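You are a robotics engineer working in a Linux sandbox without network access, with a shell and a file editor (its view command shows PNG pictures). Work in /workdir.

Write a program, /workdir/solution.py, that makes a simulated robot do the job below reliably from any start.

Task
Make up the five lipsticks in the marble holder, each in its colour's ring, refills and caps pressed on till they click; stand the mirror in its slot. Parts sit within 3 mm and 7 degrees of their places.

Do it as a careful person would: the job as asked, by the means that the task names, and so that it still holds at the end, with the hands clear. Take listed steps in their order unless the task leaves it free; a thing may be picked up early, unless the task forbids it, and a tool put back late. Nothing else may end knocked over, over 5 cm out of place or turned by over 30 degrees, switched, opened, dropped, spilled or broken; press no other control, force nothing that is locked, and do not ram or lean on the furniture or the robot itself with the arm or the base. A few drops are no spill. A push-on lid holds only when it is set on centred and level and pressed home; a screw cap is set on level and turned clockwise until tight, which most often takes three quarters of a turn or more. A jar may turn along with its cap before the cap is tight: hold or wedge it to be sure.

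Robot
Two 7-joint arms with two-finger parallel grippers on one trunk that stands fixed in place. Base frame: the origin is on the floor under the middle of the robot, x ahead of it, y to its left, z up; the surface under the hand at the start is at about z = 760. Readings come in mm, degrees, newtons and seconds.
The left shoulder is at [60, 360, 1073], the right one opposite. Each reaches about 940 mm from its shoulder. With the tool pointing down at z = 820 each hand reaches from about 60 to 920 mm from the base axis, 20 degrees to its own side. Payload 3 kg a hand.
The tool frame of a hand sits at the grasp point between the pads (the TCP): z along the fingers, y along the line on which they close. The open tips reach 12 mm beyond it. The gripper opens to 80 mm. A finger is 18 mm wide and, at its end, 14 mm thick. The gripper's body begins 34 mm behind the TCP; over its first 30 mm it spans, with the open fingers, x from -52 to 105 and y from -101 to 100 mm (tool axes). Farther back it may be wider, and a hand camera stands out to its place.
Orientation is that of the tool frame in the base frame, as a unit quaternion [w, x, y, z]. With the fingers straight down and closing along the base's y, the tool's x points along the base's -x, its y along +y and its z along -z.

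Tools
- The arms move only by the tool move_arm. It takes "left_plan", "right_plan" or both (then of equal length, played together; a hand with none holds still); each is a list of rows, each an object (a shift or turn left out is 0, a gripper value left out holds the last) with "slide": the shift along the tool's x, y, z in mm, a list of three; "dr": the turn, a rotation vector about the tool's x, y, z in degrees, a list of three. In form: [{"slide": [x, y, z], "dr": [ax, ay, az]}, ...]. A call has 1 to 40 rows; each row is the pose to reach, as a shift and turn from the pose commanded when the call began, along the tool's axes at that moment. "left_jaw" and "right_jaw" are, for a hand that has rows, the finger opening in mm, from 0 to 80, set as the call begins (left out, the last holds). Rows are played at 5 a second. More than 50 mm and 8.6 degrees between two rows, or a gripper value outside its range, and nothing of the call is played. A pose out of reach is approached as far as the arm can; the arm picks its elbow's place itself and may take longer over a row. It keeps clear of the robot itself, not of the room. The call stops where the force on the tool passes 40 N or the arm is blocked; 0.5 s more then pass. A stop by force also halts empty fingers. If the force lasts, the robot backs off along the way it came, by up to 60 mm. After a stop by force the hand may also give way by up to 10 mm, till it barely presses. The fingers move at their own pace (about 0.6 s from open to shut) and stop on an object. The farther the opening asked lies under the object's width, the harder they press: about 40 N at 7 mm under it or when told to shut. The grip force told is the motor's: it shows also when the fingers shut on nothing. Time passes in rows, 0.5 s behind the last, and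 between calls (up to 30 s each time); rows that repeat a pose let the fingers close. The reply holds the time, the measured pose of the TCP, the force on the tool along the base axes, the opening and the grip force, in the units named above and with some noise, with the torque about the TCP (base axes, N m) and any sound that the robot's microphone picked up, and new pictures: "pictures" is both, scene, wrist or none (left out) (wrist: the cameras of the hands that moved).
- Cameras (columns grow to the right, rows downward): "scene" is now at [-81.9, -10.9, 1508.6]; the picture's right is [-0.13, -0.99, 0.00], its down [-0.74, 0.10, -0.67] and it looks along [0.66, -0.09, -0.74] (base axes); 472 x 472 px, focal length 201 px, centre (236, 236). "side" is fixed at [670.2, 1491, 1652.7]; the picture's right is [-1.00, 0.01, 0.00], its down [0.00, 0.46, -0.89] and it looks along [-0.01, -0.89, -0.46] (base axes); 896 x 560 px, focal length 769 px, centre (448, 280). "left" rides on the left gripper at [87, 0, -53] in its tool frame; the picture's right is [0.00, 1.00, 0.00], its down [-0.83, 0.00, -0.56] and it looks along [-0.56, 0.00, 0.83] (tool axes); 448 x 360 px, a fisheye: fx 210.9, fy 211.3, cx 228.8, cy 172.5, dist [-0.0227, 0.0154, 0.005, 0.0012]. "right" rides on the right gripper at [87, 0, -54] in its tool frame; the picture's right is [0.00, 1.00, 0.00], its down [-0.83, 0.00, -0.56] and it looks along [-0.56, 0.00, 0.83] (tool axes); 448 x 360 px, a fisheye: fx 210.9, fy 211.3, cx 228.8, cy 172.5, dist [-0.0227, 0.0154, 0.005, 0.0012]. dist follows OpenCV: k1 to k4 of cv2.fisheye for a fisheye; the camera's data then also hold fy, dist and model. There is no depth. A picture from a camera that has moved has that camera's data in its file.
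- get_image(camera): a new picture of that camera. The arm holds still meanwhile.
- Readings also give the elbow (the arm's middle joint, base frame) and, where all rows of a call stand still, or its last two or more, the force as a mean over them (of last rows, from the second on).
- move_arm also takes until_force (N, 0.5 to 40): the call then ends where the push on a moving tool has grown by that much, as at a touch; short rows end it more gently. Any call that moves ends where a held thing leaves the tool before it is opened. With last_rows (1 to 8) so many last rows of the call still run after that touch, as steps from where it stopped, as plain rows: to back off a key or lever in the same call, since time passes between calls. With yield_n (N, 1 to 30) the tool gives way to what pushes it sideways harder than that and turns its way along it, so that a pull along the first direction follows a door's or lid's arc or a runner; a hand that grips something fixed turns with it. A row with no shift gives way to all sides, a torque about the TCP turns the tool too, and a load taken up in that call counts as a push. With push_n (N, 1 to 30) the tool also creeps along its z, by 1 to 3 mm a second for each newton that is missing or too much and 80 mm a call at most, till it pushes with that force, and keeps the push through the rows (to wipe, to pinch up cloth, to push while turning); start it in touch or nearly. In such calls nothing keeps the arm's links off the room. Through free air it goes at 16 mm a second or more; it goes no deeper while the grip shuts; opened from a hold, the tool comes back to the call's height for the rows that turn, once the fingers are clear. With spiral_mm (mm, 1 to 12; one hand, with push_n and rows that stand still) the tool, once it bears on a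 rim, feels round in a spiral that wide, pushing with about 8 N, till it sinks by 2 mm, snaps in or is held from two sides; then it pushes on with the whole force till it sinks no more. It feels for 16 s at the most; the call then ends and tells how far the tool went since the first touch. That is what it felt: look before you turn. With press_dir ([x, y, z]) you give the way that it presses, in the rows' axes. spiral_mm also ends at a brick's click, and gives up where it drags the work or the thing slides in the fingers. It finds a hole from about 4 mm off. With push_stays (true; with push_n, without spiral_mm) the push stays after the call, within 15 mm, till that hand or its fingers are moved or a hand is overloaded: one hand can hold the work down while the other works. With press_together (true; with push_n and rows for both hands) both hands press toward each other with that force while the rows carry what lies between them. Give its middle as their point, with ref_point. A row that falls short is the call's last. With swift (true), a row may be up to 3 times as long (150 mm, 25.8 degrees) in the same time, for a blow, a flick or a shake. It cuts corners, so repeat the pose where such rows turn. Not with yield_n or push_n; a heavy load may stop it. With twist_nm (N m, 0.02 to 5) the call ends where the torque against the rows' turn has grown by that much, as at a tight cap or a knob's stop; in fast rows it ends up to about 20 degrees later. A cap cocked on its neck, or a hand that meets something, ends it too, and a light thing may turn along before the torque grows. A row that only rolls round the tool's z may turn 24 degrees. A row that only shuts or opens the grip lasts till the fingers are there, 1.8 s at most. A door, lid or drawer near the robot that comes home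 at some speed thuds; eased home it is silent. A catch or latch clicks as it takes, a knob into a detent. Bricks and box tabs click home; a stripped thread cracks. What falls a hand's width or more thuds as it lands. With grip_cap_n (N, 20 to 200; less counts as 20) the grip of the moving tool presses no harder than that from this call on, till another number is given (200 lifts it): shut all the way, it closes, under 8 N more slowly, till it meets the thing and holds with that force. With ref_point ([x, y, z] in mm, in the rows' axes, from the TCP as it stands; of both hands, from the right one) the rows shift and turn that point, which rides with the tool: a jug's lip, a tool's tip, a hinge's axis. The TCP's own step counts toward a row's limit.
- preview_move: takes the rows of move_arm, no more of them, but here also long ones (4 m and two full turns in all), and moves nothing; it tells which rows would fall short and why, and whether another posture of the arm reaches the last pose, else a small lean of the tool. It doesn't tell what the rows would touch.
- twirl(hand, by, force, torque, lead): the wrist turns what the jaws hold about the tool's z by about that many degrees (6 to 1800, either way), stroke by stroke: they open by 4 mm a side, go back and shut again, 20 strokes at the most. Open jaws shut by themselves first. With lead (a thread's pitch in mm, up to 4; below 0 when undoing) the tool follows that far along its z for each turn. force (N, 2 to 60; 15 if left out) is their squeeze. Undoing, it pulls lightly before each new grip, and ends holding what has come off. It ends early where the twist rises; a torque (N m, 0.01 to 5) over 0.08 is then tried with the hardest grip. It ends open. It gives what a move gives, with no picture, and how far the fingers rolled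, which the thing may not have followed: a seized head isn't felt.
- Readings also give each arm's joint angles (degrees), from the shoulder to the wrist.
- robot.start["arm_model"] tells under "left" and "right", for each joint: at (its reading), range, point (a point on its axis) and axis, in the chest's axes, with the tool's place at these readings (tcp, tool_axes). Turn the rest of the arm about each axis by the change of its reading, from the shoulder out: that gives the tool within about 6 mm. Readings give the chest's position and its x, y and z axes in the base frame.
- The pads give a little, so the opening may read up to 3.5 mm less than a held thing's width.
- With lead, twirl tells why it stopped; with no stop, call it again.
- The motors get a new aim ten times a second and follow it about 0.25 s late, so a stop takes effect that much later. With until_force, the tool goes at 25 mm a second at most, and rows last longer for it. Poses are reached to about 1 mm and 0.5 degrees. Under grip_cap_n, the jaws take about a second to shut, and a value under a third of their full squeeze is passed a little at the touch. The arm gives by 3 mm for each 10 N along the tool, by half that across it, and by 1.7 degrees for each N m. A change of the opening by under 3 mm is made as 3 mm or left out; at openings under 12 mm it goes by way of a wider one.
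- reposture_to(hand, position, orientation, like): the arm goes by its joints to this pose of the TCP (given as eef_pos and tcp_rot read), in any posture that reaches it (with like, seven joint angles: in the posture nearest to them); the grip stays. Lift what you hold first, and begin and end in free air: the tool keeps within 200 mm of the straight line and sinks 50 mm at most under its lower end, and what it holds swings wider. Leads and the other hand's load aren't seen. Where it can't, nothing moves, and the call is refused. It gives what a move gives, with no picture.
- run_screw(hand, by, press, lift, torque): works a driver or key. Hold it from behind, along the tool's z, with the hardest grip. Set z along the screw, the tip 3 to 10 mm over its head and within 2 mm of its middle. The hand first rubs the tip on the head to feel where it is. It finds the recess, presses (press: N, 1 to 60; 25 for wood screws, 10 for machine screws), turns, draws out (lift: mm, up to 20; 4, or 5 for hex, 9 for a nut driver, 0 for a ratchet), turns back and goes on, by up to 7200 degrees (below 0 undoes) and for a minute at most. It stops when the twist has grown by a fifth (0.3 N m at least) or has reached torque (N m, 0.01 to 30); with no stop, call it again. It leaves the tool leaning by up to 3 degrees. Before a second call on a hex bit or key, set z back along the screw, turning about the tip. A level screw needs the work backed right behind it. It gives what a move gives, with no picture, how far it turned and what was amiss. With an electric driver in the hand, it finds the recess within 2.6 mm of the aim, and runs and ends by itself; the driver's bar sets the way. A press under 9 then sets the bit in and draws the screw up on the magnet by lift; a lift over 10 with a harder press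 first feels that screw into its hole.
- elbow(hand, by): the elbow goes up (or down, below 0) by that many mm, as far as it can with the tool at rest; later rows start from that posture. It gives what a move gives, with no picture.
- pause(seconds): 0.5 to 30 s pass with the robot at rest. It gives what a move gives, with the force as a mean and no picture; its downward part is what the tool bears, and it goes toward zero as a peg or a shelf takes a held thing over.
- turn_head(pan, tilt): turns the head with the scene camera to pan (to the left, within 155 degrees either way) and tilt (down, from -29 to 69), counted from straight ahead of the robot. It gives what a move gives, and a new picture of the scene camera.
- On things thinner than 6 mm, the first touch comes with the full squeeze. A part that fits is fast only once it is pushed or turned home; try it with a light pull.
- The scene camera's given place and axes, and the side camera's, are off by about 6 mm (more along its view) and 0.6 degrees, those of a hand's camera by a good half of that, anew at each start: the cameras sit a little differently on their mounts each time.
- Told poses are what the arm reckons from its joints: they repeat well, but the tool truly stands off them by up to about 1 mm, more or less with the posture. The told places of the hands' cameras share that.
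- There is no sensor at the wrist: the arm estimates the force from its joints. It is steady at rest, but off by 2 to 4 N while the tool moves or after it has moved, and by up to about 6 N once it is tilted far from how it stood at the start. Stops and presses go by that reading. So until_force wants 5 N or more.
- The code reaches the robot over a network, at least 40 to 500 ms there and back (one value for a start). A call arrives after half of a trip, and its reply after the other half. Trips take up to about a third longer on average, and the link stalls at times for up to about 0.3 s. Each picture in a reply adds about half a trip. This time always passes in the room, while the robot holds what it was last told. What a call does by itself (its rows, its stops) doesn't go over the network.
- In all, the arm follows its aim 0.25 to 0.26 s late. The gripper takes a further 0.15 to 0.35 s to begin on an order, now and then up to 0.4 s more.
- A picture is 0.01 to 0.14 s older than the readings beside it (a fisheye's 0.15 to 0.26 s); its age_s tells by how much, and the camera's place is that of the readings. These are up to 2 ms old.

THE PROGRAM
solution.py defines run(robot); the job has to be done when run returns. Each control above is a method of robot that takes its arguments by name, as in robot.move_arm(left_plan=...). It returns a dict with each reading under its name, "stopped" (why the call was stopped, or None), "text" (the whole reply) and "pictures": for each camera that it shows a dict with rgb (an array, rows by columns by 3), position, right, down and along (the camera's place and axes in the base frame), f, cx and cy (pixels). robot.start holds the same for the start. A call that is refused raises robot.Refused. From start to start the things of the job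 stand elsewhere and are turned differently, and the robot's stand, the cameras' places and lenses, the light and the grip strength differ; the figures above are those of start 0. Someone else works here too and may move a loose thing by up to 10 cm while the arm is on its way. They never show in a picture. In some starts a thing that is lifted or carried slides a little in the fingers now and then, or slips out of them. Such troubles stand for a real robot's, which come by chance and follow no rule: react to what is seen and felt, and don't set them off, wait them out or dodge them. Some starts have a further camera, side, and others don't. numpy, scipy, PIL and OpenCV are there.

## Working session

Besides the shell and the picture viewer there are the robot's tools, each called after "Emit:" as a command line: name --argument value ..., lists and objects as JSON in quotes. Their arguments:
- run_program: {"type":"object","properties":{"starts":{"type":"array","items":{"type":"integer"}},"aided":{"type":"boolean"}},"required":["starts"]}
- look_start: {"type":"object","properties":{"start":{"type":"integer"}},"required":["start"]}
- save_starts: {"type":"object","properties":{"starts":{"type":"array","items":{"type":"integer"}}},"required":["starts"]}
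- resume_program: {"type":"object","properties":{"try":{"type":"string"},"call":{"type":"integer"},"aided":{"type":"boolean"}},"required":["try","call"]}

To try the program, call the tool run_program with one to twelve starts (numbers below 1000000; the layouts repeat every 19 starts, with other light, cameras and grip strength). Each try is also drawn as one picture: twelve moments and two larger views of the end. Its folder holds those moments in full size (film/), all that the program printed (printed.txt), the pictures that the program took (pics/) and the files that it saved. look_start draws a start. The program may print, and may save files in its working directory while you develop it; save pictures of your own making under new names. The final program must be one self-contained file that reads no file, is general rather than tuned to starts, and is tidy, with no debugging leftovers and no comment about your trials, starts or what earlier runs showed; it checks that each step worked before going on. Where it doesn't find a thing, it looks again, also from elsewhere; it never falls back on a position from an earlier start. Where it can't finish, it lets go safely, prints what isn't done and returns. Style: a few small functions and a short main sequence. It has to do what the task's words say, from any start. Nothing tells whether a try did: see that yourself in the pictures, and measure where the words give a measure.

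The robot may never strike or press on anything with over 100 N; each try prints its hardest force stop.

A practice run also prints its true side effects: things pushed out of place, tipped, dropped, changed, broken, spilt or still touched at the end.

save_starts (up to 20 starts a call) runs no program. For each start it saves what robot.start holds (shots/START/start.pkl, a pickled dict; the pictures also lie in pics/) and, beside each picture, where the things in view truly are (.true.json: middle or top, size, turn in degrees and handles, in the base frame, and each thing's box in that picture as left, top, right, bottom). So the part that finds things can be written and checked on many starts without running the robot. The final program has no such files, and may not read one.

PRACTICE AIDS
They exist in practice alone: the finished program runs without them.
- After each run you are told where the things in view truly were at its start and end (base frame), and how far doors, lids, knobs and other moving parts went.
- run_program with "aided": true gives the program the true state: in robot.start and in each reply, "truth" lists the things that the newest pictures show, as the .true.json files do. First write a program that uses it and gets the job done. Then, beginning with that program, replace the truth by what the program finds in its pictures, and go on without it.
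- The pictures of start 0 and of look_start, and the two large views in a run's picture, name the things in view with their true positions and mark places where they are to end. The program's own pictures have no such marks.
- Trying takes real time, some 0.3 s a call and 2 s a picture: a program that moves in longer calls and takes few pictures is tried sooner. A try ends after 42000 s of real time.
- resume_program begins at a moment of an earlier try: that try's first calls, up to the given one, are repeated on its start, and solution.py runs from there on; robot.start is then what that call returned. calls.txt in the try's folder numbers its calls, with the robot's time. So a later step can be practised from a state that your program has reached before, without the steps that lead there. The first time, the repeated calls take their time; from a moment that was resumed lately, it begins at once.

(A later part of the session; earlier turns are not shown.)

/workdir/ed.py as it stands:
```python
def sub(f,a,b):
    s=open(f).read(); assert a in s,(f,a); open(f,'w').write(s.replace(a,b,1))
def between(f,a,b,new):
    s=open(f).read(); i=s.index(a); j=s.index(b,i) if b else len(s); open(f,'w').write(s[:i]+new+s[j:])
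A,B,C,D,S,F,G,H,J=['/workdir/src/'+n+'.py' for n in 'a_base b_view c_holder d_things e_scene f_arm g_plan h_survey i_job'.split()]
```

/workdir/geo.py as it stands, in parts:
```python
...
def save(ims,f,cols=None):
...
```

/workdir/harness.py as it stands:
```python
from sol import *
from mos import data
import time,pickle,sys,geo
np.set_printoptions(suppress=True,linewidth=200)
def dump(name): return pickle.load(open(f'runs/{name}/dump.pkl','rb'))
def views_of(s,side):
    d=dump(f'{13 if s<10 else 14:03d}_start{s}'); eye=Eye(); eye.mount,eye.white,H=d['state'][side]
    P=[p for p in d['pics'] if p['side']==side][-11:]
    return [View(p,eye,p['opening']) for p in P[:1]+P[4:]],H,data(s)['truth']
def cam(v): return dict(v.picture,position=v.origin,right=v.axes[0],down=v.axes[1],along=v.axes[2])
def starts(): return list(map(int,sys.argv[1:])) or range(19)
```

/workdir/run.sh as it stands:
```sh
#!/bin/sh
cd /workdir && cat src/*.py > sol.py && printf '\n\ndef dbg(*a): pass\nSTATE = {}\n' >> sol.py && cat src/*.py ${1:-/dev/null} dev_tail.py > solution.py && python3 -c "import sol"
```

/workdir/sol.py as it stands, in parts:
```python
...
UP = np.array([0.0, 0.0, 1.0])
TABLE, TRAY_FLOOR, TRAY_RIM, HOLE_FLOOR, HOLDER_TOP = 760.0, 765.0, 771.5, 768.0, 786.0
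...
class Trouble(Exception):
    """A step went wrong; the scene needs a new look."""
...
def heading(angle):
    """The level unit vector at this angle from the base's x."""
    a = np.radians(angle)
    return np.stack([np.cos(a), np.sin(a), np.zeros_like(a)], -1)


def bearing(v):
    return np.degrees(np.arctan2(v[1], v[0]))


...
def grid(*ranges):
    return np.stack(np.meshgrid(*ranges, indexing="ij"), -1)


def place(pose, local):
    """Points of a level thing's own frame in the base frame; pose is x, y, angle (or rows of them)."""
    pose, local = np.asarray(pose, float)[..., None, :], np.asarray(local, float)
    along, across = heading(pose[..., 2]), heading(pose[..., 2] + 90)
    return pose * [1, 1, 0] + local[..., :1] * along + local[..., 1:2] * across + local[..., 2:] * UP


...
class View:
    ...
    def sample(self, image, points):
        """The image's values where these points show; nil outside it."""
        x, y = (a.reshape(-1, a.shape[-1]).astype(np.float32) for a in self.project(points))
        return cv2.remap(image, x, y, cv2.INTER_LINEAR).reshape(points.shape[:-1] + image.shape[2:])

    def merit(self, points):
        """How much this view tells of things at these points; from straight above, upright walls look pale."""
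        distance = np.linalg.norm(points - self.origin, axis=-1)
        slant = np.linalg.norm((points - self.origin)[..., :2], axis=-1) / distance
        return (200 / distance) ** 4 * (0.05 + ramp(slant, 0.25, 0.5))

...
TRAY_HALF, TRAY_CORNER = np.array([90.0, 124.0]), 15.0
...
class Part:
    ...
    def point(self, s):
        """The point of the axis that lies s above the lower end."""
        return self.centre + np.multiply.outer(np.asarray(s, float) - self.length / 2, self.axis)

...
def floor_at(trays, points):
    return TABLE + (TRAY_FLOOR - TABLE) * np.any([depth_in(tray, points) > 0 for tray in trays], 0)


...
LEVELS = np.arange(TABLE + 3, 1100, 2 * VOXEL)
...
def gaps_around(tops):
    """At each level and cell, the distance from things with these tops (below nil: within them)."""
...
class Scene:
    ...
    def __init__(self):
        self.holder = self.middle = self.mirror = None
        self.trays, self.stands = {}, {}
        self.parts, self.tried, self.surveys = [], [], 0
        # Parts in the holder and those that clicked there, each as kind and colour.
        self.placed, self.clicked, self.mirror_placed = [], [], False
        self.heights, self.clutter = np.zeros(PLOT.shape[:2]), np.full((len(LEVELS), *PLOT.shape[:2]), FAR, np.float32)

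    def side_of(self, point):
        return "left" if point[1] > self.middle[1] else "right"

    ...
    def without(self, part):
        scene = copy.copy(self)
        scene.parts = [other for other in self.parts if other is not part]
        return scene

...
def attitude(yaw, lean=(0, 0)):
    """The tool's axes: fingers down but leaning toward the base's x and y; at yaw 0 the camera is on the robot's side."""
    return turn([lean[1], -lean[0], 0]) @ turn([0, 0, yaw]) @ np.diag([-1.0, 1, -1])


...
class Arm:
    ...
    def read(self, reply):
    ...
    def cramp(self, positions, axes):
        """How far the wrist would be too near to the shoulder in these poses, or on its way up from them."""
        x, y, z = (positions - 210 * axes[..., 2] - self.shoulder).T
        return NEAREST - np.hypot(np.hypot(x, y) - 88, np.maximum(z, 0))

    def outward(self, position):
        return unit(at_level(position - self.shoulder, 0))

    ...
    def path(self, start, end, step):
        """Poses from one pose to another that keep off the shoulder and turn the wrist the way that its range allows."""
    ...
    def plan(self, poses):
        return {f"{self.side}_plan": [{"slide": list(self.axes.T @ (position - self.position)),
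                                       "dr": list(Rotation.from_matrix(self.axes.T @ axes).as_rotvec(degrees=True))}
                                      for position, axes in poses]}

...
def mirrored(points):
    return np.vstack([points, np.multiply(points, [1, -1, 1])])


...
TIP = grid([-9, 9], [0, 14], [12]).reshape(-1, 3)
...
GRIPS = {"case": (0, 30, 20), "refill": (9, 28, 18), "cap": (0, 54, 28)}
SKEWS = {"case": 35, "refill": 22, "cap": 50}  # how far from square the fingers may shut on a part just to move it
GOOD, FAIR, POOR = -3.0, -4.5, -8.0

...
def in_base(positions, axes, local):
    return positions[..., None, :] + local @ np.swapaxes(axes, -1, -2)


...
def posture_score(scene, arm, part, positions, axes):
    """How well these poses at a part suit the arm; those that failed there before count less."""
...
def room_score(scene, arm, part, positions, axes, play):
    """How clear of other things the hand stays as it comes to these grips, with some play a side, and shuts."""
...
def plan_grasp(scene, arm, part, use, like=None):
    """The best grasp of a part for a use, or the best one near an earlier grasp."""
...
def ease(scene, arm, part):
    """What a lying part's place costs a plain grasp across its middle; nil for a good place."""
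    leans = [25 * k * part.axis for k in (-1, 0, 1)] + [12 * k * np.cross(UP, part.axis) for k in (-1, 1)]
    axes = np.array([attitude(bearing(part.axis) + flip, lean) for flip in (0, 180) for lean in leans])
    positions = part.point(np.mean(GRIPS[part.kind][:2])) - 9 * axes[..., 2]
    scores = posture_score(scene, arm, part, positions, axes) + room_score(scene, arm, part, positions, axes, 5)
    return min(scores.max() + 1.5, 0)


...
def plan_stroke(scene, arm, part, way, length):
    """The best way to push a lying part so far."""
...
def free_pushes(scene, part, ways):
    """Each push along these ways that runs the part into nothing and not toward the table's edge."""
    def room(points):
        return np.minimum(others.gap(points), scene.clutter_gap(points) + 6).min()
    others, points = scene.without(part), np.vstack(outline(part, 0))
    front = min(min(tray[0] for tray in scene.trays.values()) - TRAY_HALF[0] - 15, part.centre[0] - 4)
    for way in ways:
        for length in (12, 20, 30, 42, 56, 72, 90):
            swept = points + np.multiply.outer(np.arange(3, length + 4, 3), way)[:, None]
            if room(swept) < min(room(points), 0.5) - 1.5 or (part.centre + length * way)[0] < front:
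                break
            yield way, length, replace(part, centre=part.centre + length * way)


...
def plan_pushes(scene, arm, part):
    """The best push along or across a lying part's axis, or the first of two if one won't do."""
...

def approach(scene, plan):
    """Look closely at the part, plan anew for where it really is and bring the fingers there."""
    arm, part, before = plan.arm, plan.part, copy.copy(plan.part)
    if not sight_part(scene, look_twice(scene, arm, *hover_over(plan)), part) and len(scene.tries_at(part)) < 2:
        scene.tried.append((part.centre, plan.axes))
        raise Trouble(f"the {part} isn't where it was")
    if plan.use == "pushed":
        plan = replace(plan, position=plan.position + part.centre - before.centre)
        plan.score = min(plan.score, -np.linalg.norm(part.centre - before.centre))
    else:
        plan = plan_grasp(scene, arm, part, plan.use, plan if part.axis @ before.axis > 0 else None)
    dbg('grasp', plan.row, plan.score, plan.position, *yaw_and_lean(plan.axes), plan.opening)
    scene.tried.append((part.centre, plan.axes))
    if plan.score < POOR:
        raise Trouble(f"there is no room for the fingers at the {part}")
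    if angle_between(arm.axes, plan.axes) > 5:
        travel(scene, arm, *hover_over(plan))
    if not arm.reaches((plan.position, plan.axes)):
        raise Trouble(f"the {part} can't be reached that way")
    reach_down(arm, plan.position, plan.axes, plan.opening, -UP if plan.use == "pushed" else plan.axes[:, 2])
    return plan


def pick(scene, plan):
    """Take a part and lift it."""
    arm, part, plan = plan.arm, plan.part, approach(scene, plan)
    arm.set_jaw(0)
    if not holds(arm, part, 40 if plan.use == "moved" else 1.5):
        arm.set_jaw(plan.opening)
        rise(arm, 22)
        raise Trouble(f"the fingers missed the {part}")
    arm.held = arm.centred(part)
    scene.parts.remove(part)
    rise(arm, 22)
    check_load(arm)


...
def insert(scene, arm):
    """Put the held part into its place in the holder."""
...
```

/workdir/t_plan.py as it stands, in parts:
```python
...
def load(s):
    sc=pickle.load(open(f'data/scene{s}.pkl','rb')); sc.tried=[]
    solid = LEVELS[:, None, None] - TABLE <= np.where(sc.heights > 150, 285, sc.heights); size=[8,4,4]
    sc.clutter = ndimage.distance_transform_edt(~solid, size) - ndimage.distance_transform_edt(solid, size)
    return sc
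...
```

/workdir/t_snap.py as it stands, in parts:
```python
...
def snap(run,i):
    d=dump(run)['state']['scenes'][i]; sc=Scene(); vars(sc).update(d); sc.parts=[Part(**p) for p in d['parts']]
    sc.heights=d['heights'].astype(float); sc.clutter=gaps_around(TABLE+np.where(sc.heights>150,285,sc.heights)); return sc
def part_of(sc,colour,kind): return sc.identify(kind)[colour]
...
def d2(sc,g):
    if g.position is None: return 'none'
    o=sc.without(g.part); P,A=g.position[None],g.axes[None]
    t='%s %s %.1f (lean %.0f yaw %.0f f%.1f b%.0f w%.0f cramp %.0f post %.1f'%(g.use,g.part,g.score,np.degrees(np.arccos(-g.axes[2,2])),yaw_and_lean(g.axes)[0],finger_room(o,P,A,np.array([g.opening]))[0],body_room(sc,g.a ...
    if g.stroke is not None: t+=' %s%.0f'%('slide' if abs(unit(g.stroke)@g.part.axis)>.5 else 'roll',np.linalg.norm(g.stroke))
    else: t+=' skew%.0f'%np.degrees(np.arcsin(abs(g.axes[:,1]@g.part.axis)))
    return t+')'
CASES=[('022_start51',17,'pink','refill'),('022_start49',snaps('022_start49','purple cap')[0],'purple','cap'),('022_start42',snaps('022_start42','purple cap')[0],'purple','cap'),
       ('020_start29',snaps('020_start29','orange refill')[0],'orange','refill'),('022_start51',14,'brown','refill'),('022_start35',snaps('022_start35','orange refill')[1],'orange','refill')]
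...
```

View /workdir/v/a.png

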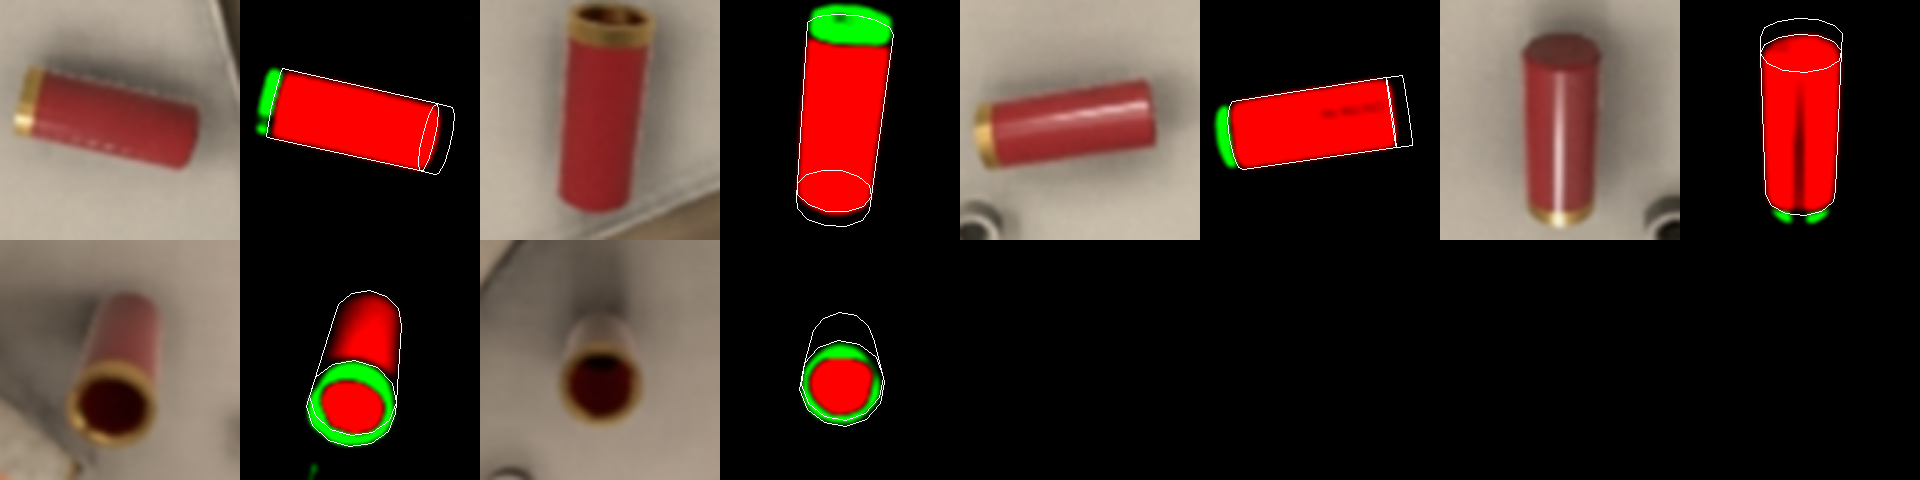

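```bash
cd /workdir && export OMP_NUM_THREADS=1 OPENBLAS_NUM_THREADS=1 && python3 - <<'EOF'
from ed import *
between('t_plan.py','class R:','ARMS=',"class R: start=pickle.load(open('shots/0/start.pkl','rb'))\n")
between('t_plan.py','    solid = LEVELS','    return sc',"    sc.clutter=gaps_around(TABLE+np.where(sc.heights>150,285,sc.heights))\n")
EOF
python3 t_snap.py
```

```text
022_start51 pink refill [352.9 316.6 768.2] [-0.21 -0.98  0.  ] moved pink refill -11.8 (lean 12 yaw -93 f-0.9 b12 w27 cramp 3 post -0.9 skew9)
022_start49 purple cap [ 772.4 -386.1  771. ] [-0.37  0.93  0.  ] moved purple cap -20.9 (lean 22 yaw 162 f2.3 b-7 w63 cramp -302 post -1.0 skew49)
022_start42 purple cap [ 727.4 -426.9  771. ] [0.1 1.  0. ] moved purple cap -7.2 (lean 18 yaw -2 f6.6 b-1 w75 cramp -258 post -0.5 skew86)
020_start29 orange refill [ 406.8 -471.5  768.2] [-0.32 -0.95  0.  ] moved orange refill -7.3 (lean 11 yaw -91 f-0.1 b12 w31 cramp -14 post -0.4 skew17)
022_start51 brown refill [362.  236.9 768.2] [-0.13  0.99  0.  ] moved brown refill -7.3 (lean 17 yaw -91 f-0.1 b12 w28 cramp -7 post -0.5 skew9)
022_start35 orange refill [ 455.9 -182.1  768.2] [-0.22  0.98  0.  ] moved orange refill -0.4 (lean 1 yaw 99 f6.1 b12 w27 cramp -88 post -0.0 skew3)
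```

View /workdir/v/a.png

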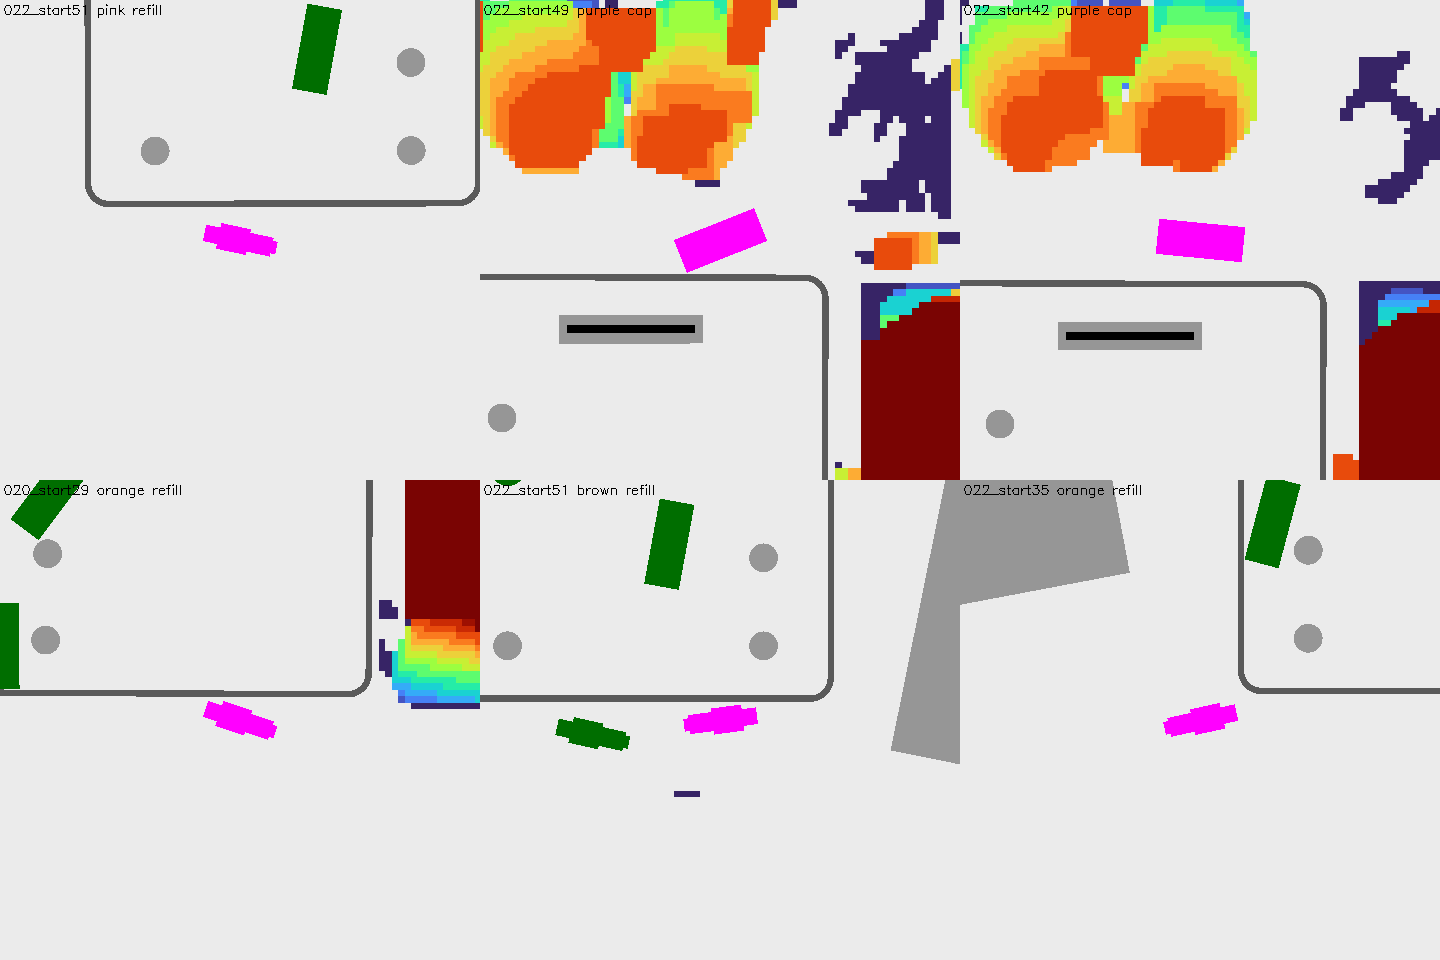

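```bash
cd /workdir && export OMP_NUM_THREADS=1 OPENBLAS_NUM_THREADS=1 && cat > t_edge.py <<'EOF'
from t_plan import *
ims=[]
for s in range(19):
    sc=pickle.load(open(f'data/scene{s}.pkl','rb')); V,H,T=views_of(s,'left'); V2,_,_=views_of(s,'right')
    tl,tr=sc.trays['left'],sc.trays['right']; x0=min(tl[0],tr[0])-90
    cells=grid(np.arange(x0+40,x0-120,-1.),np.arange(tl[1]+150,tr[1]-150,-1.5),[TABLE])[:,:,0]
    tot=w=0
    for v in V+V2:
        k=(v.sample(v.valid,cells)*v.merit(cells))[...,None]; tot=tot+k*v.sample(v.picture['rgb'].astype(np.float32),cells); w=w+k
    im=(tot/(w+1e-6)).astype(np.uint8); im=cv2.resize(im,(600,160))
    for d in (0,25,50,75,100): im[40+d,:14]=(255,0,0)
    cv2.putText(im,f's{s} x0 {x0:.0f} L{tl[0]-90-x0:.0f} R{tr[0]-90-x0:.0f}',(20,150),0,.5,(255,255,0),1); ims.append(im)
    print(s,round(x0),[round(p.centre[0]-x0) for p in sc.parts if p.centre[0]<x0+5],np.round(place(sc.holder,grid([-117,117],[-42,42],[0]).reshape(-1,3))[:,0].min()-x0))
geo.save(ims,'v/a.png',3)
EOF
python3 t_edge.py
```

```text
0 450 [] -28.0
1 402 [3] 85.0
2 424 [-22, -14, -13] -40.0
3 422 [0, -12, -13, -14] -21.0
4 524 [-11, -19, -25, -24] 15.0
5 365 [] -28.0
6 469 [-11] 43.0
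7 371 [] 32.0
8 348 [] 79.0
9 622 [-10, -18, -11] -1.0
10 421 [-16, -15] 27.0
11 564 [] 38.0
12 473 [-13] -53.0
13 361 [0, -8] -33.0
14 421 [-9] 3.0
15 306 [] 68.0
16 472 [-16, -8, -10, -37] 34.0
17 361 [-2] 6.0
18 372 [-31, -17, -14] 42.0
```

View /workdir/v/a.png

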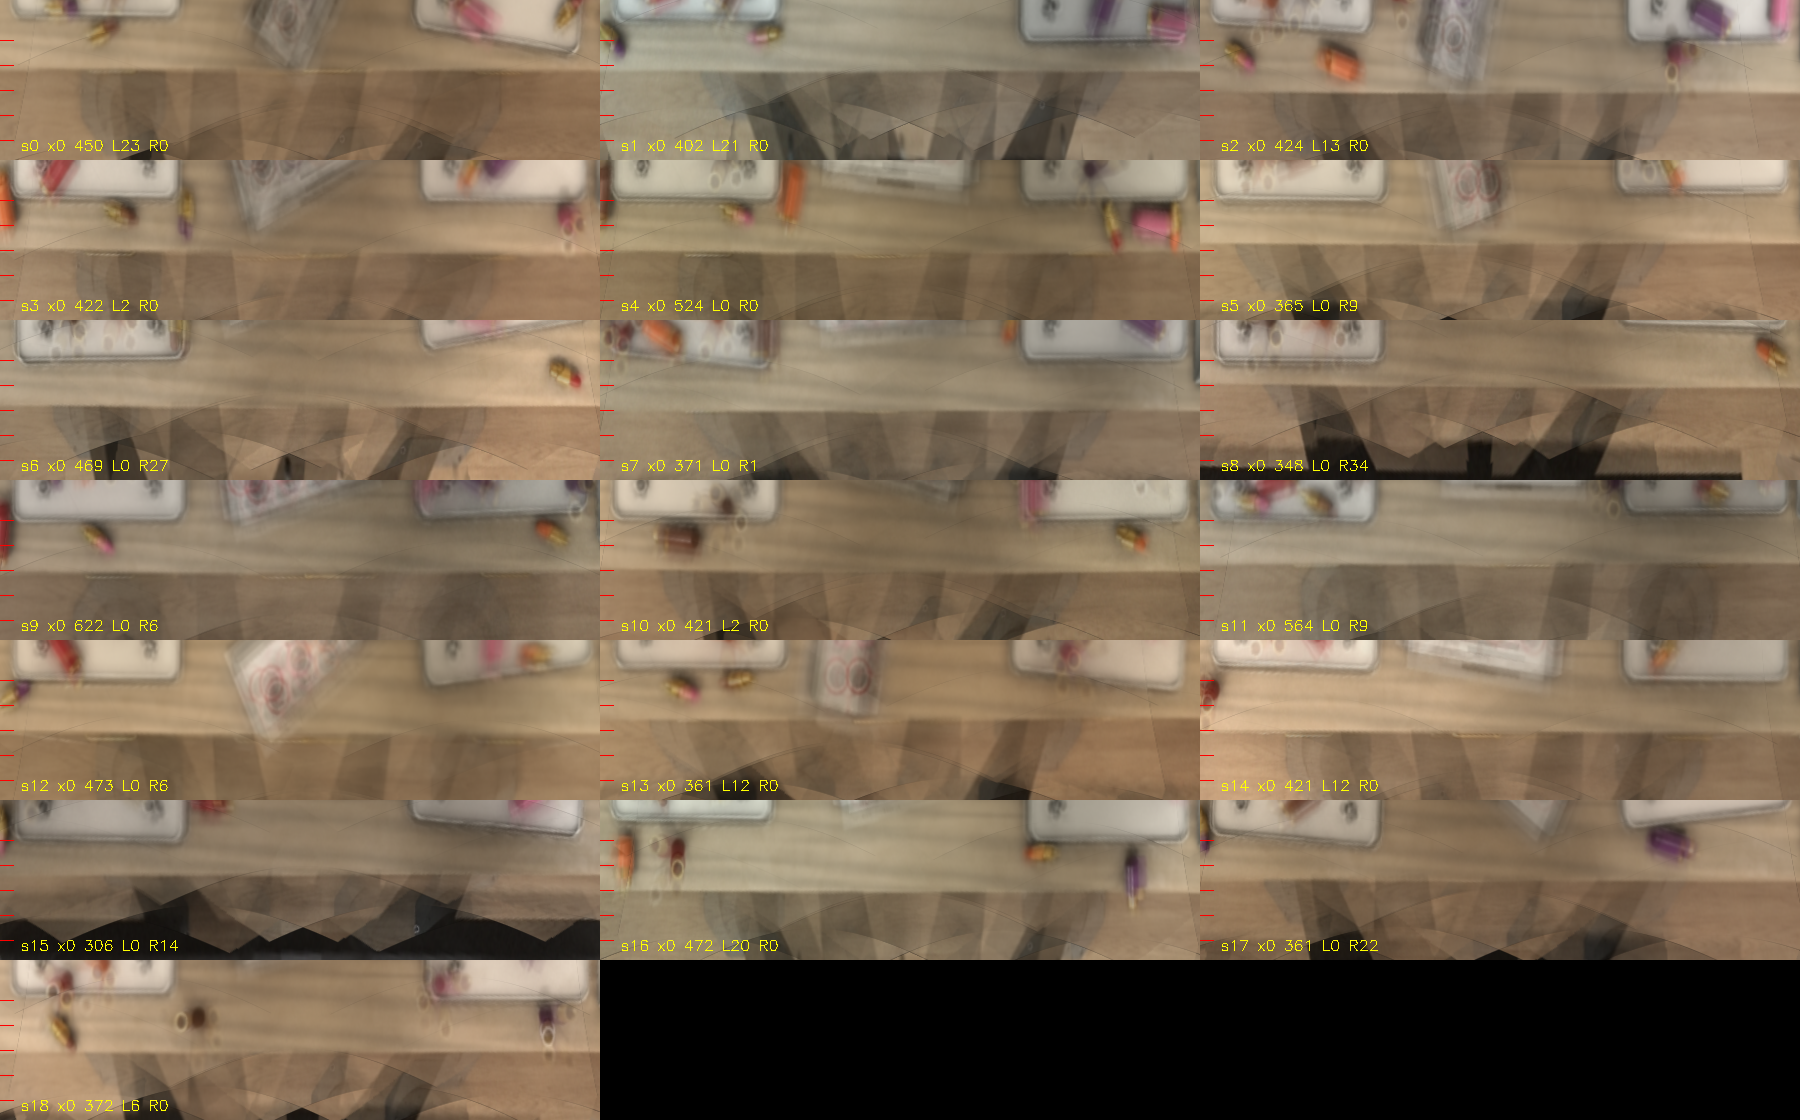

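```bash
cd /workdir && export OMP_NUM_THREADS=1 OPENBLAS_NUM_THREADS=1 && cat > /tmp/e7.py <<'EOF'
import sys; sys.path.insert(0,'/workdir')
from ed import *
sub(G,"    leans = [25 * k * part.axis for k in (-1, 0, 1)] + [12 * k * np.cross(UP, part.axis) for k in (-1, 1)]\n",
"    leans = [along * part.axis + across * np.cross(UP, part.axis) for along in (-27, 0, 27) for across in (-8, 0, 8)]\n")
sub(G,"    front = min(min(tray[0] for tray in scene.trays.values()) - TRAY_HALF[0] - 15, part.centre[0] - 4)\n",
"    front = min(np.mean([tray[0] for tray in scene.trays.values()]) - TRAY_HALF[0] - 25, part.centre[0] - 4)\n")
EOF
python3 /tmp/e7.py && ./run.sh && cat > t_snap2.py <<'EOF'
from t_snap import *
for run,i,c,k in CASES[:5]:
    sc=snap(run,i); p=part_of(sc,c,k); a=ARMS[sc.side_of(p.centre)]; t=time.time()
    print(run,p,d2(sc,plan_pushes(sc,a,p)),round(time.time()-t))
    if '51' in run:
        ways = list(heading(bearing(p.axis) + np.array([90, 270, 0, 180, 20, -20, 160, 200])))
        for way,L,m in free_pushes(sc,p,ways):
            o=sc.without(p); print('  ',way.round(2),L,round(ease(o,a,m),1),d2(o,plan_grasp(o,a,m,'moved')) if c=='pink' else '')
EOF
python3 t_snap2.py
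```

```text
022_start51 pink refill pushed pink refill -5.6 (lean 15 yaw 3 f7.9 b12 w63 cramp -1 post -0.4 slide77) 54
   [-0.21 -0.98  0.  ] 12 -18.0 moved pink refill -12.4 (lean 17 yaw -90 f-0.7 b12 w28 cramp 6 post -1.7 skew13)
   [-0.21 -0.98  0.  ] 20 -16.3 moved pink refill -7.5 (lean 10 yaw -102 f1.6 b4 w19 cramp 8 post -1.9 skew0)
   [-0.21 -0.98  0.  ] 30 -14.9 moved pink refill -5.4 (lean 23 yaw -100 f0.9 b12 w24 cramp 0 post -0.9 skew4)
   [-0.21 -0.98  0.  ] 42 -6.6 moved pink refill -3.1 (lean 12 yaw -109 f2.3 b11 w22 cramp -0 post -0.3 skew6)
   [0.21 0.98 0.  ] 12 -16.9 moved pink refill -10.1 (lean 12 yaw -89 f-0.4 b12 w28 cramp 9 post -2.0 skew13)
   [0.21 0.98 0.  ] 20 -15.6 moved pink refill -9.0 (lean 12 yaw 90 f-0.3 b12 w28 cramp -2 post -0.7 skew12)
   [0.21 0.98 0.  ] 30 -16.5 moved pink refill -10.3 (lean 11 yaw -90 f-0.6 b12 w27 cramp 3 post -0.9 skew13)
   [0.21 0.98 0.  ] 42 -15.4 moved pink refill -9.7 (lean 15 yaw -89 f-0.3 b12 w28 cramp 6 post -1.6 skew14)
   [ 0.14 -0.99  0.  ] 12 -16.8 moved pink refill -9.7 (lean 13 yaw -90 f-0.4 b12 w28 cramp -0 post -0.3 skew13)
   [ 0.14 -0.99  0.  ] 20 -16.7 moved pink refill -11.2 (lean 10 yaw -92 f-0.7 b10 w28 cramp 6 post -1.4 skew10)
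   [ 0.14 -0.99  0.  ] 30 -15.5 moved pink refill -11.4 (lean 30 yaw -81 f-0.3 b12 w34 cramp 1 post -1.6 skew20)
   [ 0.14 -0.99  0.  ] 42 -15.2 moved pink refill -13.2 (lean 9 yaw -111 f-1.4 b12 w27 cramp -2 post -0.1 skew9)
   [ 0.14 -0.99  0.  ] 56 -14.6 moved pink refill -7.9 (lean 31 yaw -77 f2.0 b12 w36 cramp -5 post -1.5 skew21)
   [ 0.14 -0.99  0.  ] 72 -14.4 moved pink refill -5.5 (lean 30 yaw -79 f1.8 b12 w34 cramp -26 post -1.4 skew21)
   [-0.53 -0.85  0.  ] 12 -18.6 moved pink refill -5.2 (lean 21 yaw -100 f1.1 b11 w19 cramp -0 post -0.7 skew0)
   [-0.53 -0.85  0.  ] 20 -5.0 moved pink refill -3.5 (lean 14 yaw -90 f1.7 b8 w27 cramp 0 post -0.4 skew12)
   [0.53 0.85 0.  ] 12 -16.9 moved pink refill -12.6 (lean 29 yaw 58 f-0.4 b12 w31 cramp 2 post -1.9 skew18)
   [-0.14  0.99  0.  ] 12 -16.8 moved pink refill -14.2 (lean 20 yaw 67 f-1.3 b12 w27 cramp -0 post -0.9 skew12)
   [-0.14  0.99  0.  ] 20 -16.2 moved pink refill -14.6 (lean 20 yaw 57 f-1.2 b12 w30 cramp 0 post -0.9 skew22)
   [-0.14  0.99  0.  ] 30 -15.0 moved pink refill -6.9 (lean 15 yaw 79 f0.4 b12 w19 cramp -1 post -0.7 skew1)
   [-0.14  0.99  0.  ] 42 -15.3 moved pink refill -4.7 (lean 15 yaw 78 f1.2 b12 w18 cramp -0 post -0.6 skew0)
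   [-0.14  0.99  0.  ] 56 -13.9 moved pink refill -3.8 (lean 20 yaw 80 f1.7 b12 w23 cramp -0 post -0.9 skew0)
   [-0.14  0.99  0.  ] 72 -4.3 moved pink refill -3.2 (lean 21 yaw 79 f2.3 b12 w24 cramp 0 post -0.9 skew0)
022_start49 purple cap none 46
022_start42 purple cap none 88
020_start29 orange refill none 34
022_start51 brown refill pushed brown refill -2.6 (lean 3 yaw -87 f1.6 b12 w80 cramp -36 post -0.0 roll24) 2
   [-0.99 -0.13  0.  ] 12 -14.3 
   [-0.99 -0.13  0.  ] 20 -0.7 
   [-0.13  0.99  0.  ] 12 -14.8 
   [-0.13  0.99  0.  ] 20 -15.0 
   [-0.13  0.99  0.  ] 30 -14.7 
   [ 0.13 -0.99  0.  ] 12 -14.5 
   [ 0.13 -0.99  0.  ] 20 -13.5 
   [-0.46  0.89  0.  ] 12 -14.5 
   [-0.46  0.89  0.  ] 20 -15.6 
   [-0.46  0.89  0.  ] 30 -14.8 
   [-0.46  0.89  0.  ] 42 -2.2 
   [-0.22 -0.98  0.  ] 12 -14.9 
   [-0.22 -0.98  0.  ] 20 -15.1 
   [-0.22 -0.98  0.  ] 30 -14.5 
   [-0.22 -0.98  0.  ] 42 -14.7 
   [-0.22 -0.98  0.  ] 56 -16.3 
   [-0.22 -0.98  0.  ] 72 -2.2 
```

```bash
cd /workdir && cat > t_over.py <<'EOF'
import glob,re,numpy as np
nums=lambda s:[np.array(x.split(),float) for x in re.findall(r'\[([^\]]*)\]',s)]
for f in sorted(glob.glob('runs/*/log.txt')):
    L=open(f).read().split('\n')
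    for k,l in enumerate(L):
        if l.startswith('==') and 'pushed' in l and nums(l):
            w=l.split(); name=f'{w[1]} {w[2]}'; st=nums(l)[0]; c=None; out=[]
            for m in L[k+1:]:
                if m.startswith('=='): break
                if m.startswith('sight'): c,a=nums(m)[:2]
                if m.startswith('grasp'): row=nums(m)[0]
                if m.startswith('    '+name) and c is not None: out.append(nums(m)[:2])
            if out:
                e,b=min(out,key=lambda o:np.linalg.norm(o[0]-c-st)); u=st/np.linalg.norm(st)
                print(f[5:-8],name,'slide' if abs(u@a)>.5 else 'roll','plan %.0f got %.0f aside %.0f turned %.0f'%(np.linalg.norm(st)-row[4],(e-c)@u,np.cross(u,e-c)[2],np.degrees(np.arccos(min(abs(a@b),1)))),'h',row[3])
EOF
python3 t_over.py
```

```text
019_start1 brown refill slide plan 42 got 29 aside -8 turned 49 h 2.03
019_start18 red refill slide plan 72 got 74 aside -4 turned 0 h 1.9
020_start22 red refill slide plan 90 got 91 aside 4 turned 7 h 1.94
020_start23 purple refill slide plan 72 got 73 aside -1 turned 0 h -0.45
020_start31 pink refill slide plan 90 got 54 aside -20 turned 53 h 0.28
020_start34 pink refill roll plan 12 got 10 aside -1 turned 0 h 3.37
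022_start36 purple refill slide plan 30 got 21 aside 4 turned 24 h 1.94
022_start38 pink refill slide plan 42 got 40 aside -8 turned 11 h 1.2
022_start43 purple refill slide plan 90 got 89 aside 2 turned 0 h 1.98
022_start51 red refill slide plan 72 got 65 aside 13 turned 19 h 0.46
022_start51 red refill roll plan 72 got 72 aside 3 turned 0 h 2.69
022_start51 brown refill slide plan 72 got 54 aside -9 turned 42 h 2.06
```

```bash
cd /workdir && export OMP_NUM_THREADS=1 OPENBLAS_NUM_THREADS=1 && cat > /tmp/e8.py <<'EOF'
import sys; sys.path.insert(0,'/workdir')
from ed import *
sub(G,"- TRAY_HALF[0] - 25, part.centre[0] - 4)","- TRAY_HALF[0] - 28, part.centre[0] - 10)")
sub(G,"for length in (12, 20, 30, 42, 56, 72, 90):","for length in (8, 13, 20, 30, 42, 56, 72, 90):")
sub(G,"or (part.centre + length * way)[0] < front:","or part.centre[0] + length * (way[0] - 0.15) < front:")
sub(G,"room_score(scene, arm, part, positions, axes, 5)\n    return min","room_score(scene, arm, part, positions, axes, 4)\n    return min")
sub(G,"GOOD, FAIR, POOR = -3.0, -4.5, -8.0","GOOD, FAIR, POOR, WORST = -3.0, -4.5, -8.0, -14.0")
sub(S,"        self.parts, self.tried, self.surveys = [], [], 0\n","        self.parts, self.tried, self.surveys, self.refusals = [], [], 0, 0\n")
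sub(J,'''def approach(scene, plan):''','''def accept(scene, plan):
    """Refuse a tight plan, since a new look may show a better one; with each refusal a tighter one will do."""
    if plan.score < max(POOR - 2 * scene.refusals, WORST):
        scene.refusals += 1
        raise Trouble(f"there is no room for the fingers at the {plan.part}")


def approach(scene, plan):''')
sub(J,'''    if plan.score < POOR:
        raise Trouble(f"there is no room for the fingers at the {part}")
''','''    accept(scene, plan)
''')
sub(J,'''    if plan.score < POOR:
        raise Trouble(f"there is no room for the fingers at the {plan.part}")
    arm = free_arm''','''    accept(scene, plan)
    arm = free_arm''')
sub(J,"    scene.parts.remove(part)\n","    scene.parts.remove(part)\n    scene.refusals = 0\n")
EOF
python3 /tmp/e8.py && ./run.sh && cat > t_snap2.py <<'EOF'
from t_snap import *
for run,i,c,k in [CASES[j] for j in (0,3,4)]:
    sc=snap(run,i); p=part_of(sc,c,k); a=ARMS[sc.side_of(p.centre)]; t=time.time()
    print(run,p,d2(sc,plan_pushes(sc,a,p)),round(time.time()-t))
    ways = list(heading(bearing(p.axis) + np.array([90, 270, 0, 180, 20, -20, 160, 200])))
    for way,L,m in free_pushes(sc,p,ways):
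        o=sc.without(p); e=ease(o,a,m)
        if e>-12: print('  ',way.round(2),L,round(e,1),d2(sc,plan_stroke(sc,a,p,way,L)))
EOF
python3 t_snap2.py
```

```text
022_start51 pink refill pushed pink refill -4.6 (lean 15 yaw 3 f7.9 b12 w63 cramp -1 post -0.4 slide77) 78
   [-0.98  0.21  0.  ] 8 -8.3 pushed pink refill -1.0 (lean 5 yaw -95 f2.4 b12 w80 cramp -0 post -0.0 roll10)
   [-0.53 -0.85  0.  ] 20 -4.8 pushed pink refill -3.2 (lean 27 yaw -51 f1.5 b12 w75 cramp -0 post -1.2 slide23)
020_start29 orange refill pushed orange refill -5.7 (lean 11 yaw -39 f0.7 b12 w56 cramp -12 post -0.2 slide14) 37
022_start51 brown refill pushed brown refill -2.6 (lean 3 yaw -87 f1.6 b12 w80 cramp -36 post -0.0 roll24) 2
   [-0.99 -0.13  0.  ] 20 -0.8 pushed brown refill -1.6 (lean 3 yaw -87 f1.6 b12 w80 cramp -36 post -0.0 roll24)
```

```bash
cd /workdir && export OMP_NUM_THREADS=1 OPENBLAS_NUM_THREADS=1 && cat > /tmp/e9.py <<'EOF'
import sys; sys.path.insert(0,'/workdir')
from ed import *
between(G,"    leans = [along * part.axis","def push_poses",'''    spot = part.point(np.mean(GRIPS[part.kind][:2]))
    leans = [along * part.axis + across * np.cross(UP, part.axis) for along in (-25, 0, 25) for across in (-12, 0, 12)]
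    leans += [lean + 0.3 * max(arm.cramp(spot, attitude(0, lean)) + 8, 0) * -arm.outward(spot) for lean in leans[1::3]]
    axes = np.array([attitude(bearing(part.axis) + flip, lean) for flip in (0, 180) for lean in leans])
    positions = spot - 9 * axes[..., 2]
    lowest = in_base(positions, axes, mirrored(TIP + [0, part.radius + 4, 0]))[..., 2].min(-1)
    lifts = np.maximum(floor_at(scene.trays.values(), spot) + 2 - lowest, 0)
    positions += np.outer(lifts, UP)
    scores = posture_score(scene, arm, part, positions, axes) + room_score(scene, arm, part, positions, axes, 4)
    return min((scores - 0.4 * lifts).max() + 1.5, 0)


''')
EOF
python3 /tmp/e9.py && ./run.sh && python3 t_snap2.py; python3 - <<'EOF'
from sol import *
print(attitude(0,(20,0))[:,2], attitude(0,(0,20))[:,2])
EOF
```

```text
022_start51 pink refill pushed pink refill -4.4 (lean 5 yaw -95 f2.4 b12 w80 cramp -0 post -0.0 roll10) 8
   [-0.98  0.21  0.  ] 8 -9.5 pushed pink refill -1.0 (lean 5 yaw -95 f2.4 b12 w80 cramp -0 post -0.0 roll10)
   [-0.53 -0.85  0.  ] 20 -3.6 pushed pink refill -3.2 (lean 27 yaw -51 f1.5 b12 w75 cramp -0 post -1.2 slide23)
020_start29 orange refill pushed orange refill -5.7 (lean 11 yaw -39 f0.7 b12 w56 cramp -12 post -0.2 slide14) 48
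   [-0.95  0.32  0.  ] 8 -8.8 pushed orange refill -1.4 (lean 2 yaw -19 f1.8 b12 w80 cramp -37 post -0.0 roll11)
   [-0.32 -0.95  0.  ] 8 -9.9 pushed orange refill -1.9 (lean 17 yaw -29 f1.9 b12 w23 cramp -2 post -0.5 slide11)
   [-0.32 -0.95  0.  ] 13 -9.3 pushed orange refill -1.9 (lean 17 yaw -29 f1.9 b12 w23 cramp -2 post -0.5 slide16)
   [-0.32 -0.95  0.  ] 20 -8.1 pushed orange refill -1.9 (lean 17 yaw -29 f1.9 b12 w23 cramp -2 post -0.5 slide23)
   [ 0.02 -1.    0.  ] 42 -11.4 pushed orange refill -0.5 (lean 0 yaw 1 f6.5 b12 w33 cramp -7 post -0.0 slide47)
   [ 0.02 -1.    0.  ] 56 -8.6 pushed orange refill -0.5 (lean 1 yaw 0 f7.0 b12 w37 cramp -8 post -0.0 slide61)
   [ 0.02 -1.    0.  ] 72 -11.3 pushed orange refill -0.6 (lean 1 yaw 92 f9.4 b12 w5 cramp -1 post -0.0 slide78)
   [-0.62 -0.78  0.  ] 8 -7.7 pushed orange refill -5.4 (lean 6 yaw 57 f1.1 b12 w42 cramp -39 post -0.1 slide9)
   [-0.62 -0.78  0.  ] 13 -7.1 pushed orange refill -5.2 (lean 11 yaw -39 f0.7 b12 w56 cramp -12 post -0.2 slide14)
022_start51 brown refill pushed brown refill -2.4 (lean 3 yaw -87 f1.6 b12 w80 cramp -36 post -0.0 roll24) 2
   [-0.99 -0.13  0.  ] 8 -7.3 pushed brown refill -1.6 (lean 3 yaw -87 f1.6 b12 w80 cramp -36 post -0.0 roll12)
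   [-0.99 -0.13  0.  ] 13 -4.9 pushed brown refill -1.6 (lean 3 yaw -87 f1.6 b12 w80 cramp -36 post -0.0 roll17)
   [-0.99 -0.13  0.  ] 20 -0.5 pushed brown refill -1.6 (lean 3 yaw -87 f1.6 b12 w80 cramp -36 post -0.0 roll24)
   [ 0.13 -0.99  0.  ] 20 -11.5 pushed brown refill -0.6 (lean 5 yaw 2 f5.7 b12 w80 cramp -2 post -0.1 slide25)
   [-0.46  0.89  0.  ] 8 -9.6 pushed brown refill -5.5 (lean 8 yaw 23 f1.2 b12 w70 cramp -14 post -0.2 slide12)
   [-0.46  0.89  0.  ] 20 -9.2 pushed brown refill -5.5 (lean 8 yaw 23 f1.2 b12 w70 cramp -14 post -0.2 slide24)
   [-0.46  0.89  0.  ] 30 -8.7 pushed brown refill -5.5 (lean 8 yaw 23 f1.2 b12 w70 cramp -14 post -0.2 slide34)
   [-0.22 -0.98  0.  ] 20 -11.6 pushed brown refill -1.8 (lean 24 yaw -112 f3.0 b12 w80 cramp -1 post -0.9 slide24)
   [-0.22 -0.98  0.  ] 30 -11.5 pushed brown refill -1.8 (lean 24 yaw -114 f3.0 b12 w80 cramp -1 post -0.9 slide34)
   [-0.22 -0.98  0.  ] 42 -7.8 pushed brown refill -2.4 (lean 22 yaw -30 f2.1 b12 w40 cramp -2 post -0.8 slide47)
   [-0.22 -0.98  0.  ] 56 -5.4 pushed brown refill -2.5 (lean 22 yaw -28 f1.9 b12 w52 cramp -1 post -0.8 slide61)
[ 0.34202014  0.         -0.93969262] [ 0.          0.34202014 -0.93969262]
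```

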